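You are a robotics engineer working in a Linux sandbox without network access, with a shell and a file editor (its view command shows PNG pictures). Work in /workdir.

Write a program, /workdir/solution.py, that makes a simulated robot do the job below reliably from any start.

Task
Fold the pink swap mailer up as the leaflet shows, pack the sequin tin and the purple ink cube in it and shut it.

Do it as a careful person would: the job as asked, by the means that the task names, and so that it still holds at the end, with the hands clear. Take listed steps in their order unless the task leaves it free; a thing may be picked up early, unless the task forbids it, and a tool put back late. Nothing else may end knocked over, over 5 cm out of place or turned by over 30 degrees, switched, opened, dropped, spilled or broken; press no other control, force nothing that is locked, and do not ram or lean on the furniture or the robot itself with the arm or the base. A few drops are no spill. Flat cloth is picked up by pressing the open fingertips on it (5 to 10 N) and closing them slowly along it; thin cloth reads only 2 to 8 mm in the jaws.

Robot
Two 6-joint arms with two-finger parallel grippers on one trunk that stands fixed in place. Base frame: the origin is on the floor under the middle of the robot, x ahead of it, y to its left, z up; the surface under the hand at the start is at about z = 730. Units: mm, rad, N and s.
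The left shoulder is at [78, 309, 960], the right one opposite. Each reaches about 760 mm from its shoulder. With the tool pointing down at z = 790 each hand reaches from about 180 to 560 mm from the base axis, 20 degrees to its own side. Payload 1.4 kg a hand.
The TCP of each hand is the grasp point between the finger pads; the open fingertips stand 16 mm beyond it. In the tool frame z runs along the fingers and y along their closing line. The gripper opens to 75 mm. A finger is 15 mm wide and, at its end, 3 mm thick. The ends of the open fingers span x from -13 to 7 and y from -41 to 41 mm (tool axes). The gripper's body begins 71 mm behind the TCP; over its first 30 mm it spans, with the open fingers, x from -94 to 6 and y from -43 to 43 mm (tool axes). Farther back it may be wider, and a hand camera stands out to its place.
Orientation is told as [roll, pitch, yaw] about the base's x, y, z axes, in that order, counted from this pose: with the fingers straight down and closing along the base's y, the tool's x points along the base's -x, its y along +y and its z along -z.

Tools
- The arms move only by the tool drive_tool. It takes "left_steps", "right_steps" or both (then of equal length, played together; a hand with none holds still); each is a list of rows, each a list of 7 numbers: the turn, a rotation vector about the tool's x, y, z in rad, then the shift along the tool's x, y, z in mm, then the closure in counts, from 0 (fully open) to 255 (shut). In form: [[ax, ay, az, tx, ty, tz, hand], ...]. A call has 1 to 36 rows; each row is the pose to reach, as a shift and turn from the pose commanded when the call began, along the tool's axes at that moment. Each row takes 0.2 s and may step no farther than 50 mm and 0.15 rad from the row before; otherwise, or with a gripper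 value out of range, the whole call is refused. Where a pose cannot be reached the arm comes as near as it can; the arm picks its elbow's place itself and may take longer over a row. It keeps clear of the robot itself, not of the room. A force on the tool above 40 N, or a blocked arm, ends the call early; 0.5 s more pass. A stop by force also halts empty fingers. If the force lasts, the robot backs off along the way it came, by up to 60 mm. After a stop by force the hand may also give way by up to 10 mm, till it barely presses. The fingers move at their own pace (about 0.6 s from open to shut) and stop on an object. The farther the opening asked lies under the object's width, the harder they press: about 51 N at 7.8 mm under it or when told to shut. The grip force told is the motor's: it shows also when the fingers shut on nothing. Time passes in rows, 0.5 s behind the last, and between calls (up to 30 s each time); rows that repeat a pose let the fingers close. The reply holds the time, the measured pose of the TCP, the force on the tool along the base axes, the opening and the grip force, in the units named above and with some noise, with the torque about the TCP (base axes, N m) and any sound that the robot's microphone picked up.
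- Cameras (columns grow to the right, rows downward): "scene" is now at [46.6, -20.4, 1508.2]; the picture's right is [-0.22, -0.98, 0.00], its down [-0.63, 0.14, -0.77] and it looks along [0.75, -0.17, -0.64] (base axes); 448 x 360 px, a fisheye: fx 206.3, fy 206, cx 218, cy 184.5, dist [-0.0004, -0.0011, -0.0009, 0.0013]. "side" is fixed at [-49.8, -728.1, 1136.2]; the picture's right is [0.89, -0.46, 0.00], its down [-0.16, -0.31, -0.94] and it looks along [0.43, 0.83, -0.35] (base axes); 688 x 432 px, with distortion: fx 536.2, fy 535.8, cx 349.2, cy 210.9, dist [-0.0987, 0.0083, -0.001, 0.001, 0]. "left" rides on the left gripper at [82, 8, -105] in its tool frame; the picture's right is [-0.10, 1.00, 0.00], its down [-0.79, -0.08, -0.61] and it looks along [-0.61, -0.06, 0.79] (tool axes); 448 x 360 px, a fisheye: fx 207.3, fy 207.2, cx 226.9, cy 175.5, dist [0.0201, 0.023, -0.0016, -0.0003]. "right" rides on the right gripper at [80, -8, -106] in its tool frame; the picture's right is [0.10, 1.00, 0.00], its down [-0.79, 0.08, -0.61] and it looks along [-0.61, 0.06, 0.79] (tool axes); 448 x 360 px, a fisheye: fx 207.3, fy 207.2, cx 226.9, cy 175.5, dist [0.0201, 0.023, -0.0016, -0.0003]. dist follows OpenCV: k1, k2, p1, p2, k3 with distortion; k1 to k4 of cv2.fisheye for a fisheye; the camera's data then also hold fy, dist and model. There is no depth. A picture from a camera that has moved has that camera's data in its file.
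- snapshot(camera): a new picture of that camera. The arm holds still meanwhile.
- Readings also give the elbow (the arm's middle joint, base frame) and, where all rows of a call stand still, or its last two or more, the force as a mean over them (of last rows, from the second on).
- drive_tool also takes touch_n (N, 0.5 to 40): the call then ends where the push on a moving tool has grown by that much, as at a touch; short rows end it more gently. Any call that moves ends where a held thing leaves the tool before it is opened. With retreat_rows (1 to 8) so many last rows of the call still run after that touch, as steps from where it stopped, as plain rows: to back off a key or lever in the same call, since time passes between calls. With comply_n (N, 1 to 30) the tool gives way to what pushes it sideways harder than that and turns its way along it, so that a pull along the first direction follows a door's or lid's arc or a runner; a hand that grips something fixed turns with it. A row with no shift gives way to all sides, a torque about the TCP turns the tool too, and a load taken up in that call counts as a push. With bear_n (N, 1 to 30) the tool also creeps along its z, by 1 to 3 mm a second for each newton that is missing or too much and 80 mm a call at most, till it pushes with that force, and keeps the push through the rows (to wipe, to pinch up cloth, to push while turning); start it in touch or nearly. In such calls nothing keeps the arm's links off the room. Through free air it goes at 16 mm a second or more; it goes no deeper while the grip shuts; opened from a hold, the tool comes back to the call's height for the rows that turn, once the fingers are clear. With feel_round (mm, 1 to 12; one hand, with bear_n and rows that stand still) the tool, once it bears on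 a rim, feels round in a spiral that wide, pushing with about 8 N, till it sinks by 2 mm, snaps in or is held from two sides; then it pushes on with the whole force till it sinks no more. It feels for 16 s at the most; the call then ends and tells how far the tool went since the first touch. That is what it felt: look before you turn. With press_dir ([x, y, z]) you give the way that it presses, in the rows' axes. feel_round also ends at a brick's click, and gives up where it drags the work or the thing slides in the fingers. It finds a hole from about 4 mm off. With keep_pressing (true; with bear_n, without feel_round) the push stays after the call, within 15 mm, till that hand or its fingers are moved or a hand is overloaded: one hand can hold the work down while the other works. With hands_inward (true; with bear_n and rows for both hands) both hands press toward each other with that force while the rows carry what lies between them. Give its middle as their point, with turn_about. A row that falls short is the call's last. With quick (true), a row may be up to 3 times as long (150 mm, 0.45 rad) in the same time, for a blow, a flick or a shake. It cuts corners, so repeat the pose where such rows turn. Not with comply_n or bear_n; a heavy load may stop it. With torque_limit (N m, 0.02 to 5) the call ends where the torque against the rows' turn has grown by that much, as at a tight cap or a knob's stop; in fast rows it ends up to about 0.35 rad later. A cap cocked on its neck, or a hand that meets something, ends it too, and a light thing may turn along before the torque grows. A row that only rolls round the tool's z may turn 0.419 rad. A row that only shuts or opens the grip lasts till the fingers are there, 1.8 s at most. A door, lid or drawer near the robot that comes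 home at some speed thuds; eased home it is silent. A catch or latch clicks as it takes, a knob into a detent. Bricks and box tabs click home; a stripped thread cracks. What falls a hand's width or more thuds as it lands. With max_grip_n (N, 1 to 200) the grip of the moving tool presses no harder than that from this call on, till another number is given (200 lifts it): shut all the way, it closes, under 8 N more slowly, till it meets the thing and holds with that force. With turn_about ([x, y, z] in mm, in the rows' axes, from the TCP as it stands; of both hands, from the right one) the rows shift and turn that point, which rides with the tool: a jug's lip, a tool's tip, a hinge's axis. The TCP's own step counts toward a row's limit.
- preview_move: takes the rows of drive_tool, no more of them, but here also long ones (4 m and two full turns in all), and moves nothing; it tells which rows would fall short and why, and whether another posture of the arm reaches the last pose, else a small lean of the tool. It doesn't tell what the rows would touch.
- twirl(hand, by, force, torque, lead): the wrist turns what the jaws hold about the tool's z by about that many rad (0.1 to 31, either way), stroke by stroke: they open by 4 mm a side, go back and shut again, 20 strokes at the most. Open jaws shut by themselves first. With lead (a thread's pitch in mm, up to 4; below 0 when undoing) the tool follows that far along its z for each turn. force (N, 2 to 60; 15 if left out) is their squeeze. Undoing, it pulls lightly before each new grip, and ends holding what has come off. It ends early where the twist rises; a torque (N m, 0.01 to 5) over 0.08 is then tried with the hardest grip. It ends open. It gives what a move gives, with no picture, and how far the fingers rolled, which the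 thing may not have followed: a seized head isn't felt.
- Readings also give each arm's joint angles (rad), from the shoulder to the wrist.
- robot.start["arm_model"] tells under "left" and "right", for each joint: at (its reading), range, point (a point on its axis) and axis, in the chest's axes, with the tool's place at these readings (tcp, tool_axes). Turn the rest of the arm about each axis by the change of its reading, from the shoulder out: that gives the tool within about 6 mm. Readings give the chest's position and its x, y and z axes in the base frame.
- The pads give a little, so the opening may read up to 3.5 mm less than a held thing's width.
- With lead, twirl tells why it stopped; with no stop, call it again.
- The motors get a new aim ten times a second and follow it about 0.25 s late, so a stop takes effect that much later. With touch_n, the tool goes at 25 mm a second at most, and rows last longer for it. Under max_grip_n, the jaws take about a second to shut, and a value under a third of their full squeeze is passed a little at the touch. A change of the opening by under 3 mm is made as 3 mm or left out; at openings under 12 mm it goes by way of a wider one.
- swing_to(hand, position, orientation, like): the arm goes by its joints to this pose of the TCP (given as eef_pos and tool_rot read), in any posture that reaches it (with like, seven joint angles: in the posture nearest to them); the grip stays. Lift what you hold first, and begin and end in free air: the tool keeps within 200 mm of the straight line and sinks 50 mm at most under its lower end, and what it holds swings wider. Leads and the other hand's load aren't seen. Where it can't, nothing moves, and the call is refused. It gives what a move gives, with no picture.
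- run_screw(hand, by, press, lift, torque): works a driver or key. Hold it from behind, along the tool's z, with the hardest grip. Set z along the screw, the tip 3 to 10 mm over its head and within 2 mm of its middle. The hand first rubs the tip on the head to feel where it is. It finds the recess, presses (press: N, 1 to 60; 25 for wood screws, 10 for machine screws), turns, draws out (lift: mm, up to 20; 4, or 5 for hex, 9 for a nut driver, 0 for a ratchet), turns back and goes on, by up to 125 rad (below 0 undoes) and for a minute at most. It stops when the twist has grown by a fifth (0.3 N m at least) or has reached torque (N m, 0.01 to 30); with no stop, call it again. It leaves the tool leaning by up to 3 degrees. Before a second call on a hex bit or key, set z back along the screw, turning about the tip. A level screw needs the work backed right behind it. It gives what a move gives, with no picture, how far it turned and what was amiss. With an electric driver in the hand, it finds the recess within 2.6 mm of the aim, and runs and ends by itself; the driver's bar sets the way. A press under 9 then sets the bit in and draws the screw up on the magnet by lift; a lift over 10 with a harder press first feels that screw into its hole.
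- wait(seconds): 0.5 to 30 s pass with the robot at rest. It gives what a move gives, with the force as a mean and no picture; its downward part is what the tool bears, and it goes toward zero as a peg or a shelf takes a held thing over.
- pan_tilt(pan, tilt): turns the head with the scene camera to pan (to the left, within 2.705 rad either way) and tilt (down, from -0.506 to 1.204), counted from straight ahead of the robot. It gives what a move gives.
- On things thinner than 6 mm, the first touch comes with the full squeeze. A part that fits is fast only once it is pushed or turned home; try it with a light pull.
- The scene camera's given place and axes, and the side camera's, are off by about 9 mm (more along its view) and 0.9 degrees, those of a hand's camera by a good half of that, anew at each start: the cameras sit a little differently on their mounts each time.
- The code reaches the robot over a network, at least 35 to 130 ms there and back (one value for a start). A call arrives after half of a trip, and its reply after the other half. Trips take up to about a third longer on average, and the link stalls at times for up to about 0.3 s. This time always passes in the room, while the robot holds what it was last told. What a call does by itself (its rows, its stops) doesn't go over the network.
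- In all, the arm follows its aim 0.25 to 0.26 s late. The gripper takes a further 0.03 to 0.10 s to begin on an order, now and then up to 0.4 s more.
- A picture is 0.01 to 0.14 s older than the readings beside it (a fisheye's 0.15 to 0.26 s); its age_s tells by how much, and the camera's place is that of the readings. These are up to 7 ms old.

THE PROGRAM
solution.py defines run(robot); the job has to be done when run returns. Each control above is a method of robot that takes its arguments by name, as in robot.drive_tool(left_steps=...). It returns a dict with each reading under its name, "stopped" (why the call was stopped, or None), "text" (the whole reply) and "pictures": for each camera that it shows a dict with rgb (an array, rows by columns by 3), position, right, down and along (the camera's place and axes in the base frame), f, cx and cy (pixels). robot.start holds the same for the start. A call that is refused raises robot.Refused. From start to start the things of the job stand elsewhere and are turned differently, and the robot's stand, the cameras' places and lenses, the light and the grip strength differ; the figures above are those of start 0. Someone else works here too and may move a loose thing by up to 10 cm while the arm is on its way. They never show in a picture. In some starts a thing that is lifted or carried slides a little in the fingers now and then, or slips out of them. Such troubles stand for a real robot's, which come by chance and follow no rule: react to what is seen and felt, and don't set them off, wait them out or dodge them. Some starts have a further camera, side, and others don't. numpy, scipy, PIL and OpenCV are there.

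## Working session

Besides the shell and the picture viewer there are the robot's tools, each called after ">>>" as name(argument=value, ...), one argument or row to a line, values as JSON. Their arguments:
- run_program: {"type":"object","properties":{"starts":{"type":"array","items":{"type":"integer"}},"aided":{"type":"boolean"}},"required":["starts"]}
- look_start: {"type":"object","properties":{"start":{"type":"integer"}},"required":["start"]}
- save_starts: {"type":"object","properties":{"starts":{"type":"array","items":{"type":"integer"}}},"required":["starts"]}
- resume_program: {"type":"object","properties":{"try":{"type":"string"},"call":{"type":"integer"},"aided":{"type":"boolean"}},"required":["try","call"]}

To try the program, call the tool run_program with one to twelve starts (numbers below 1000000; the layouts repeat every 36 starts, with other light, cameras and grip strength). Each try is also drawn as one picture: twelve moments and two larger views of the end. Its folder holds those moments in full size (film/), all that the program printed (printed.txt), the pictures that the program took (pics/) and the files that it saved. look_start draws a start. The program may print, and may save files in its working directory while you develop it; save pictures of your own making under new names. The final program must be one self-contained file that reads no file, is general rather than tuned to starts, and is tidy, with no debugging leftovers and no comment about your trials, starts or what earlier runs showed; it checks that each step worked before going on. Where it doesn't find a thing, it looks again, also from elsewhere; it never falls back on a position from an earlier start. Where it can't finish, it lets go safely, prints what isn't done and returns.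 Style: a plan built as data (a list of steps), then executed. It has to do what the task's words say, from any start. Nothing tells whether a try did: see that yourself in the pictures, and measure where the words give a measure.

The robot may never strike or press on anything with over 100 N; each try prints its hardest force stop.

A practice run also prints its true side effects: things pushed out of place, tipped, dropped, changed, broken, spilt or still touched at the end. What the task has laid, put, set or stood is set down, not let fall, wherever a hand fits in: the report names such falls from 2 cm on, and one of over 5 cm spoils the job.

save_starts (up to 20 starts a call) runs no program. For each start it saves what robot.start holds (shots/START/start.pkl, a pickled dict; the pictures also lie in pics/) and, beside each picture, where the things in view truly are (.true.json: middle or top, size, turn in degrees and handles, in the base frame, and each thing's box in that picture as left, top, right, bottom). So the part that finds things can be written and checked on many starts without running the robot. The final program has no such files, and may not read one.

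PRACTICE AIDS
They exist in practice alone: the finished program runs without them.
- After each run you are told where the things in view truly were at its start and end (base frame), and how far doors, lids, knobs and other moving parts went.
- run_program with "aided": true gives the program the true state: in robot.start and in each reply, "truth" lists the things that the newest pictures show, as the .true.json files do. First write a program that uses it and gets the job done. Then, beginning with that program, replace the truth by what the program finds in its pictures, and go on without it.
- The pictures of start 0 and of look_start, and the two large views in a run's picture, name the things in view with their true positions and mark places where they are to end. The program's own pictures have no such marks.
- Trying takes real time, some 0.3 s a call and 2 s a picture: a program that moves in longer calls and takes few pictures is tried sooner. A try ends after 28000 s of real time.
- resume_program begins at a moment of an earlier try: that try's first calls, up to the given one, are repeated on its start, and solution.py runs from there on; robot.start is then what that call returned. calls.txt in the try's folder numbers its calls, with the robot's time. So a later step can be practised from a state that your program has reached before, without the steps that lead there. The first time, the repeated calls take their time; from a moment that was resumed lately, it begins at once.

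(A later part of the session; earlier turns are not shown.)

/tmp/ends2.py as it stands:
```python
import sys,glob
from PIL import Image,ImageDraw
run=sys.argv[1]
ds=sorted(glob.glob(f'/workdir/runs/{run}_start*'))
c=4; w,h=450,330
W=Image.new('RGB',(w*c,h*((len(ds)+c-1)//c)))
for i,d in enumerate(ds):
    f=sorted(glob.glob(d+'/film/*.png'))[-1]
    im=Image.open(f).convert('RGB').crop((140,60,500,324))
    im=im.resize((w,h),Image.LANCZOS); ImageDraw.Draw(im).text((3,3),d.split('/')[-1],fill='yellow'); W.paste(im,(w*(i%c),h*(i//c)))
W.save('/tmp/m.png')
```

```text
truly, at the end (base frame, mm): pink swap mailer middle [447.0, 2.0, 731.0], turned -100.0 degrees; sequin tin middle [434.0, -24.0, 741.0], turned -131.0 degrees; pink swap mailer inside top [451.0, 2.0, 732.0], turned -100.0 degrees; purple ink cube middle [445.0, 26.0, 741.0], turned 79.0 degrees; purple pennant middle [352.0, 510.0, 738.0], turned -90.0 degrees; teal pennant middle [282.0, 535.0, 738.0], turned -90.0 degrees; letter r sticker middle [422.0, 535.0, 738.0], turned -90.0 degrees; yellow pennant middle [352.0, 585.0, 738.0], turned -90.0 degrees; beige release board middle [387.0, 582.0, 732.0], turned -90.0 degrees; letter t sticker middle [492.0, 510.0, 738.0], turned -90.0 degrees; pink pennant middle [282.0, 635.0, 738.0], turned -90.0 degrees; letter c sticker middle [422.0, 635.0, 738.0], turned -90.0 degrees; letter u sticker middle [492.0, 585.0, 738.0], turned -90.0 degrees; pink swap mailer left front ear middle [431.0, 85.0, 754.0], turned to 89.4 degrees (shut 90.0, open 0.0); pink swap mailer right wall top middle [434.0, -75.0, 779.0], turned to 89.1 degrees (shut 90.0, open 0.0); pink swap mailer left wall top middle [461.0, 80.0, 779.0], turned to 89.7 degrees (shut 90.0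, open 0.0)
truly, parts that move: pink swap mailer left lid wing turns from 90 (shut) to 0 (open) degrees: 0 at the start, 0 to 165.8 on the way, 97 at the end; pink swap mailer left back ear turns from 90 (shut) to 0 (open) degrees: 0 at the start, -62.6 to 147.5 on the way, 89.4 at the end; pink swap mailer lid turns from 90 (shut) to 0 (open) degrees: -0 at the start, -36.4 to 90.9 on the way, 90.9 at the end; pink swap mailer tuck flap turns from 90 (shut) to 0 (open) degrees: -0 at the start, -9.7 to 121.6 on the way, 88.6 at the end; pink swap mailer back wall turns from 90 (shut) to 0 (open) degrees: -0 at the start, -0.1 to 158.1 on the way, 91.4 at the end; pink swap mailer left outer wall turns from 90 (shut) to 0 (open) degrees: -0 at the start, -0 to 90.5 on the way, 89.4 at the end; pink swap mailer left wall top turns from 90 (shut) to 0 (open) degrees: -0 at the start, -0.2 to 103.5 on the way, 89.7 at the end; pink swap mailer left inner wall turns from 90 (shut) to 0 (open) degrees: -0 at the start, -0.1 to 105.5 on the way, 89.4 at the end
The mailer is folded, packed and shut.

start 7797: the program ran to its end; ended at 1029 s after 546 calls; force stops 0; side effects: none; picture: runs/127_start7797/film.png
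truly, at the start (base frame, mm): pink swap mailer middle [360.0, -2.0, 731.0], turned -112.0 degrees; sequin tin middle [254.0, -206.0, 739.0], turned 147.0 degrees; pink swap mailer inside top [363.0, -3.0, 732.0], turned -112.0 degrees; purple ink cube middle [271.0, 240.0, 739.0], turned -63.0 degrees; pink swap mailer left front ear middle [329.0, 119.0, 731.0], turned to -0.0 degrees (shut 90.0, open 0.0); pink swap mailer left inner wall middle [419.0, 144.0, 731.0], turned to -0.0 degrees (shut 90.0, open 0.0); pink swap mailer left wall top middle [409.0, 120.0, 731.0], turned to -0.0 degrees (shut 90.0, open 0.0); pink swap mailer left outer wall middle [399.0, 96.0, 731.0], turned to -0.0 degrees (shut 90.0, open 0.0); pink swap mailer right inner wall middle [301.0, -147.0, 731.0], turned to -0.0 degrees (shut 90.0, open 0.0); pink swap mailer right wall top middle [310.0, -123.0, 731.0], turned to -0.0 degrees (shut 90.0, open 0.0); pink swap mailer right outer wall middle [320.0, -99.0, 731.0], turned to -0.0 degrees (shut 90.0, open 0.0); pink swap mailer right back ear middle [390.0, -122.0, 731.0], turned to 0.0 degrees (shut 90.0, open 0.0); pink swap mailer right front ear middle [254.0, -67.0, 731.0], turned to -0.0 degrees (shut 90.0, open 0.0); pink swap mailer left back ear middle [465.0, 64.0, 731.0], turned to 0.0 degrees (shut 90.0, open 0.0); pink swap mailer front wall middle [290.0, 26.0, 731.0], turned to 0.0 degrees (shut 90.0, open 0.0); pink swap mailer right lid wing middle [466.0, -142.0, 731.0], turned to 0.0 degrees (shut 90.0, open 0.0)
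truly, at the end (base frame, mm): pink swap mailer middle [426.0, 0.0, 731.0], turned -96.0 degrees; sequin tin middle [417.0, -27.0, 741.0], turned 54.0 degrees; pink swap mailer inside top [430.0, 0.0, 732.0], turned -96.0 degrees; purple ink cube middle [425.0, 25.0, 741.0], turned -6.0 degrees; purple pennant middle [352.0, 510.0, 738.0], turned -90.0 degrees; teal pennant middle [282.0, 535.0, 738.0], turned -90.0 degrees; letter r sticker middle [422.0, 535.0, 738.0], turned -90.0 degrees; yellow pennant middle [352.0, 585.0, 738.0], turned -90.0 degrees; beige release board middle [387.0, 582.0, 732.0], turned -90.0 degrees; letter t sticker middle [492.0, 510.0, 738.0], turned -90.0 degrees; pink pennant middle [282.0, 635.0, 738.0], turned -90.0 degrees; letter u sticker middle [492.0, 585.0, 738.0], turned -90.0 degrees; letter c sticker middle [422.0, 635.0, 738.0], turned -90.0 degrees; pink swap mailer left wall top middle [434.0, 79.0, 779.0], turned to 88.3 degrees (shut 90.0, open 0.0); pink swap mailer left front ear middle [405.0, 82.0, 754.0], turned to 89.4 degrees (shut 90.0, open 0.0); pink swap mailer left outer wall middle [434.0, 81.0, 755.0], turned to 89.4 degrees (shut 90.0, open 0.0)
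truly, parts that move: pink swap mailer left front ear turns from 90 (shut) to 0 (open) degrees: -0 at the start, -0 to 155.4 on the way, 89.4 at the end; pink swap mailer left inner wall turns from 90 (shut) to 0 (open) degrees: -0 at the start, -0.1 to 108.8 on the way, 90.8 at the end; pink swap mailer left wall top turns from 90 (shut) to 0 (open) degrees: -0 at the start, -0.3 to 100.8 on the way, 88.3 at the end; pink swap mailer left outer wall turns from 90 (shut) to 0 (open) degrees: -0 at the start, -0 to 89.8 on the way, 89.4 at the end; pink swap mailer right inner wall turns from 90 (shut) to 0 (open) degrees: -0 at the start, -0 to 102.8 on the way, 90.4 at the end; pink swap mailer right wall top turns from 90 (shut) to 0 (open) degrees: -0 at the start, -0 to 102.8 on the way, 88.7 at the end; pink swap mailer right outer wall turns from 90 (shut) to 0 (open) degrees: -0 at the start, -0 to 90.4 on the way, 89.4 at the end; pink swap mailer right back ear turns from 90 (shut) to 0 (open) degrees: 0 at the start, -57.3 to 146.8 on the way, 89.4 at the end
The mailer is folded, packed and shut.

start 7834: the program ran to its end; ended at 963 s after 525 calls; force stops 0; side effects: none; picture: runs/127_start7834/film.png
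truly, at the start (base frame, mm): pink swap mailer middle [404.0, 33.0, 731.0], turned 125.0 degrees; sequin tin middle [404.0, -267.0, 739.0], turned -118.0 degrees; pink swap mailer inside top [401.0, 30.0, 732.0], turned 125.0 degrees; purple ink cube middle [458.0, 327.0, 739.0], turned -39.0 degrees; pink swap mailer left lid wing middle [333.0, -128.0, 731.0], turned to 0.0 degrees (shut 90.0, open 0.0); pink swap mailer right wall top middle [328.0, 140.0, 731.0], turned to -0.0 degrees (shut 90.0, open 0.0); pink swap mailer right inner wall middle [313.0, 161.0, 731.0], turned to 0.0 degrees (shut 90.0, open 0.0); pink swap mailer right front ear middle [406.0, 157.0, 731.0], turned to -0.0 degrees (shut 90.0, open 0.0); pink swap mailer right outer wall middle [343.0, 118.0, 731.0], turned to -0.0 degrees (shut 90.0, open 0.0); pink swap mailer lid middle [283.0, -53.0, 731.0], turned to -0.0 degrees (shut 90.0, open 0.0); pink swap mailer left back ear middle [402.0, -92.0, 731.0], turned to 0.0 degrees (shut 90.0, open 0.0); pink swap mailer tuck flap middle [225.0, -94.0, 731.0], turned to -0.0 degrees (shut 90.0, open 0.0); pink swap mailer back wall middle [343.0, -11.0, 731.0], turned to -0.0 degrees (shut 90.0, open 0.0); pink swap mailer right back ear middle [286.0, 72.0, 731.0], turned to 0.0 degrees (shut 90.0, open 0.0); pink swap mailer front wall middle [465.0, 76.0, 731.0], turned to 0.0 degrees (shut 90.0, open 0.0); pink swap mailer right lid wing middle [229.0, 19.0, 731.0], turned to 0.0 degrees (shut 90.0, open 0.0)
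truly, at the end (base frame, mm): pink swap mailer middle [444.0, 5.0, 731.0], turned -101.0 degrees; sequin tin middle [431.0, -24.0, 741.0], turned -129.0 degrees; pink swap mailer inside top [448.0, 4.0, 732.0], turned -101.0 degrees; purple ink cube middle [446.0, 26.0, 741.0], turned -11.0 degrees; purple pennant middle [352.0, 610.0, 738.0], turned -90.0 degrees; teal pennant middle [282.0, 635.0, 738.0], turned -90.0 degrees; letter r sticker middle [422.0, 635.0, 738.0], turned -90.0 degrees; letter t sticker middle [492.0, 610.0, 738.0], turned -90.0 degrees; yellow pennant middle [352.0, 685.0, 738.0], turned -90.0 degrees; beige release board middle [387.0, 682.0, 732.0], turned -90.0 degrees; pink pennant middle [282.0, 735.0, 738.0], turned -90.0 degrees; pink swap mailer left front ear middle [430.0, 88.0, 754.0], turned to 89.4 degrees (shut 90.0, open 0.0); pink swap mailer right wall top middle [429.0, -72.0, 779.0], turned to 88.3 degrees (shut 90.0, open 0.0); pink swap mailer left wall top middle [459.0, 82.0, 779.0], turned to 89.3 degrees (shut 90.0, open 0.0); letter u sticker middle [492.0, 685.0, 738.0], turned -90.0 degrees; pink swap mailer right front ear middle [400.0, -66.0, 754.0], turned to 89.4 degrees (shut 90.0, open 0.0)
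truly, parts that move: pink swap mailer left lid wing turns from 90 (shut) to 0 (open) degrees: 0 at the start, 0 to 166.7 on the way, 97.5 at the end; pink swap mailer right wall top turns from 90 (shut) to 0 (open) degrees: -0 at the start, -0 to 102.9 on the way, 88.3 at the end; pink swap mailer right inner wall turns from 90 (shut) to 0 (open) degrees: 0 at the start, 0 to 108.2 on the way, 90.9 at the end; pink swap mailer right front ear turns from 90 (shut) to 0 (open) degrees: -0 at the start, -0.4 to 154.2 on the way, 89.4 at the end; pink swap mailer right outer wall turns from 90 (shut) to 0 (open) degrees: -0 at the start, -0 to 90.5 on the way, 89.4 at the end; pink swap mailer lid turns from 90 (shut) to 0 (open) degrees: -0 at the start, -39.4 to 90.9 on the way, 90.9 at the end; pink swap mailer left back ear turns from 90 (shut) to 0 (open) degrees: 0 at the start, -58.2 to 148.4 on the way, 89.4 at the end; pink swap mailer tuck flap turns from 90 (shut) to 0 (open) degrees: -0 at the start, -11.5 to 123.4 on the way, 88.6 at the end
The mailer is folded, packed and shut.

start 7871: the program ran to its end; ended at 948 s after 514 calls; force stops 0; side effects: none; picture: runs/127_start7871/film.png
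truly, at the start (base frame, mm): pink swap mailer middle [477.0, -35.0, 731.0], turned -21.0 degrees; sequin tin middle [533.0, -250.0, 739.0], turned 145.0 degrees; pink swap mailer inside top [479.0, -32.0, 732.0], turned -21.0 degrees; purple ink cube middle [419.0, 236.0, 739.0], turned 174.0 degrees; teal pennant middle [382.0, 585.0, 738.0], turned -90.0 degrees; yellow pennant middle [452.0, 635.0, 738.0], turned -90.0 degrees; pink pennant middle [382.0, 685.0, 738.0], turned -90.0 degrees; beige release board middle [487.0, 632.0, 732.0], turned -90.0 degrees; letter t sticker middle [592.0, 560.0, 738.0], turned -90.0 degrees; letter c sticker middle [522.0, 685.0, 738.0], turned -90.0 degrees; pink swap mailer left lid wing middle [448.0, 138.0, 731.0], turned to 0.0 degrees (shut 90.0, open 0.0)
truly, at the end (base frame, mm): pink swap mailer middle [449.0, 1.0, 731.0], turned -101.0 degrees; sequin tin middle [436.0, -22.0, 741.0], turned 120.0 degrees; pink swap mailer inside top [453.0, 0.0, 732.0], turned -101.0 degrees; purple ink cube middle [446.0, 27.0, 741.0], turned 169.0 degrees; teal pennant middle [382.0, 585.0, 738.0], turned -90.0 degrees; purple pennant middle [452.0, 560.0, 738.0], turned -90.0 degrees; yellow pennant middle [452.0, 635.0, 738.0], turned -90.0 degrees; letter r sticker middle [522.0, 585.0, 738.0], turned -90.0 degrees; pink pennant middle [382.0, 685.0, 738.0], turned -90.0 degrees; beige release board middle [487.0, 632.0, 732.0], turned -90.0 degrees; letter t sticker middle [592.0, 560.0, 738.0], turned -90.0 degrees; pink swap mailer right wall top middle [435.0, -77.0, 779.0], turned to 88.1 degrees (shut 90.0, open 0.0); pink swap mailer left front ear middle [435.0, 83.0, 754.0], turned to 89.4 degrees (shut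 90.0, open 0.0); pink swap mailer left wall top middle [464.0, 78.0, 779.0], turned to 89.2 degrees (shut 90.0, open 0.0); pink swap mailer right front ear middle [406.0, -71.0, 754.0], turned to 89.4 degrees (shut 90.0, open 0.0); pink swap mailer right outer wall middle [434.0, -79.0, 755.0], turned to 89.4 degrees (shut 90.0, open 0.0)
truly, parts that move: pink swap mailer left lid wing turns from 90 (shut) to 0 (open) degrees: 0 at the start, 0 to 162.6 on the way, 95 at the end; pink swap mailer front wall turns from 90 (shut) to 0 (open) degrees: 0 at the start, 0 to 90.7 on the way, 89.1 at the end; pink swap mailer left front ear turns from 90 (shut) to 0 (open) degrees: -0 at the start, -0 to 152.8 on the way, 89.4 at the end; pink swap mailer right front ear turns from 90 (shut) to 0 (open) degrees: -0 at the start, -0 to 154.6 on the way, 89.4 at the end; pink swap mailer tuck flap turns from 90 (shut) to 0 (open) degrees: -0 at the start, -10.2 to 123.6 on the way, 88.5 at the end; pink swap mailer left back ear turns from 90 (shut) to 0 (open) degrees: 0 at the start, -57.9 to 145.9 on the way, 89.4 at the end; pink swap mailer left outer wall turns from 90 (shut) to 0 (open) degrees: -0 at the start, -0 to 90 on the way, 89.4 at the end; pink swap mailer left wall top turns from 90 (shut) to 0 (open) degrees: -0 at the start, -1.2 to 102.1 on the way, 89.2 at the end
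The mailer is folded, packed and shut.
```

```bash
cd /workdir && python3 /tmp/ends2.py 127; cat runs/127_*/printed.txt | sort | uniq -c; cmp solution.py dev/sol_125.py && echo "final file = tested file"
```

```text
     12 The mailer is folded, packed and shut.
final file = tested file
```

View /tmp/m.png

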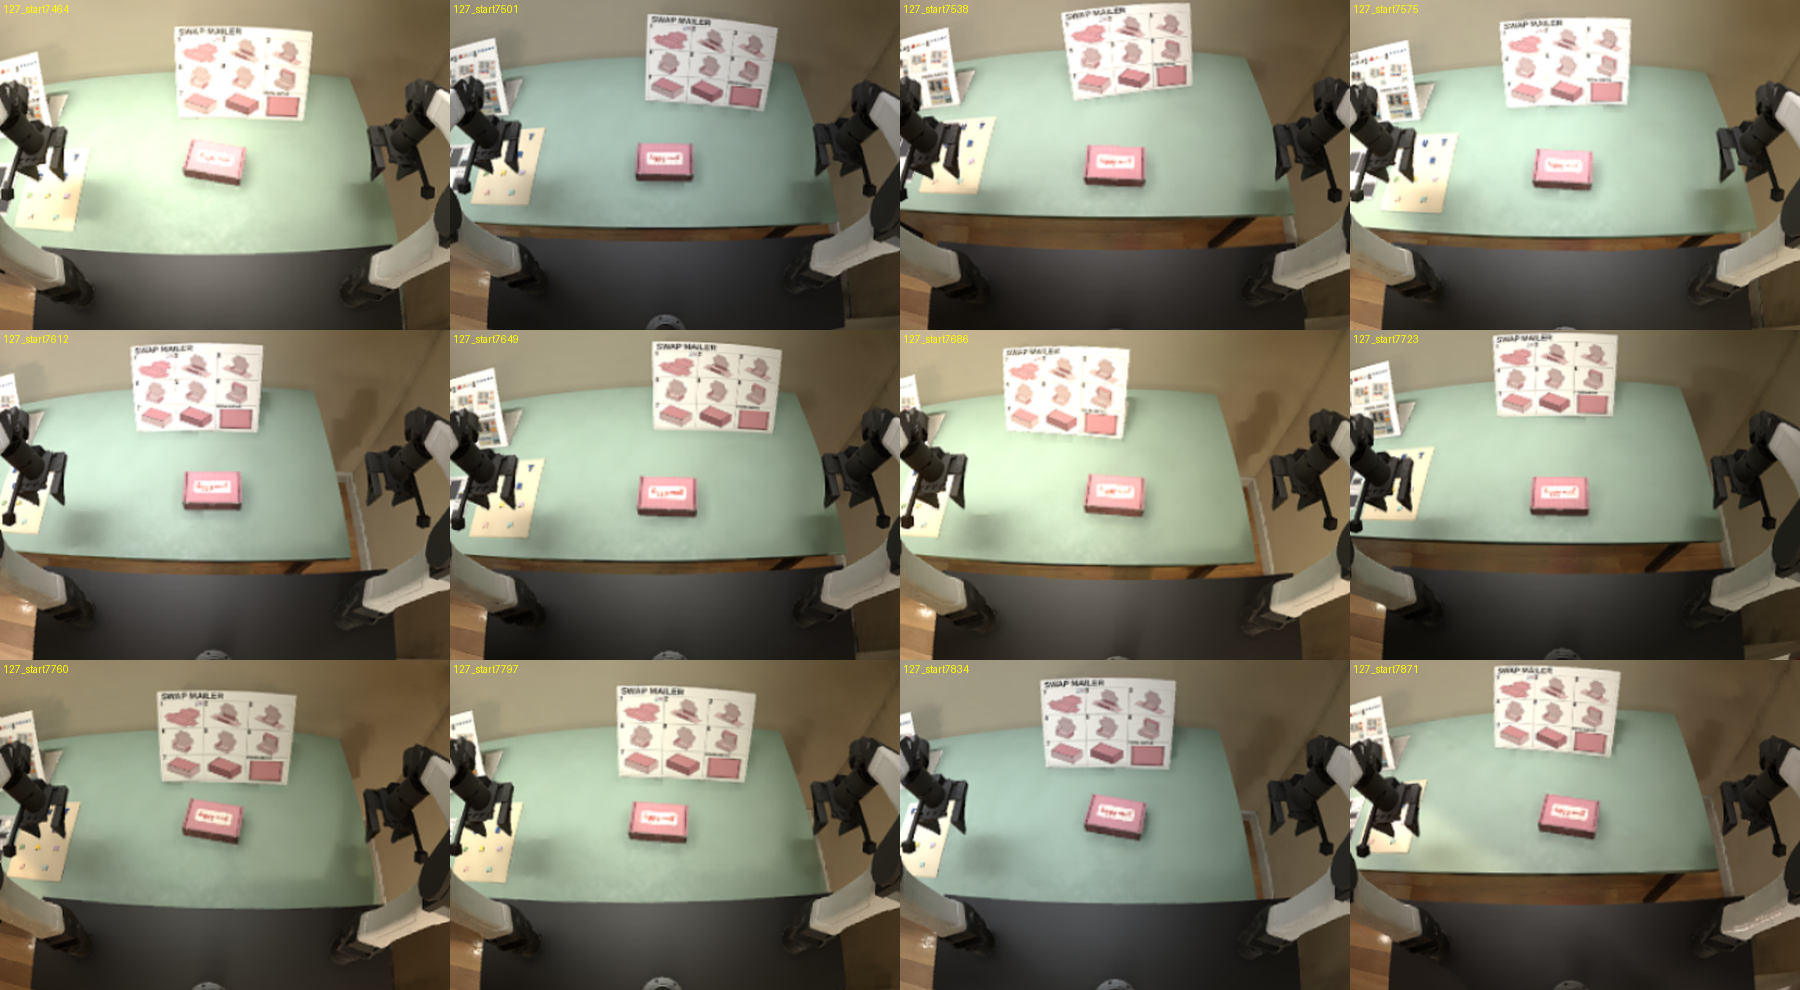

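```bash
cd /workdir && md5sum solution.py dev/sol_125.py dev/main.py && python3 -m py_compile solution.py && echo compiled && wc -l solution.py && grep -nE "open\(|np\.load|imread|pickle|truth|imwrite|\.save\(" solution.py; ls -t | head -20
```

```text
5972359c532364cff830a630b921efa6  solution.py
5972359c532364cff830a630b921efa6  dev/sol_125.py
5972359c532364cff830a630b921efa6  dev/main.py
compiled
1891 solution.py
__pycache__
runs
solution.py
dev
src
shots
pics
start0
```

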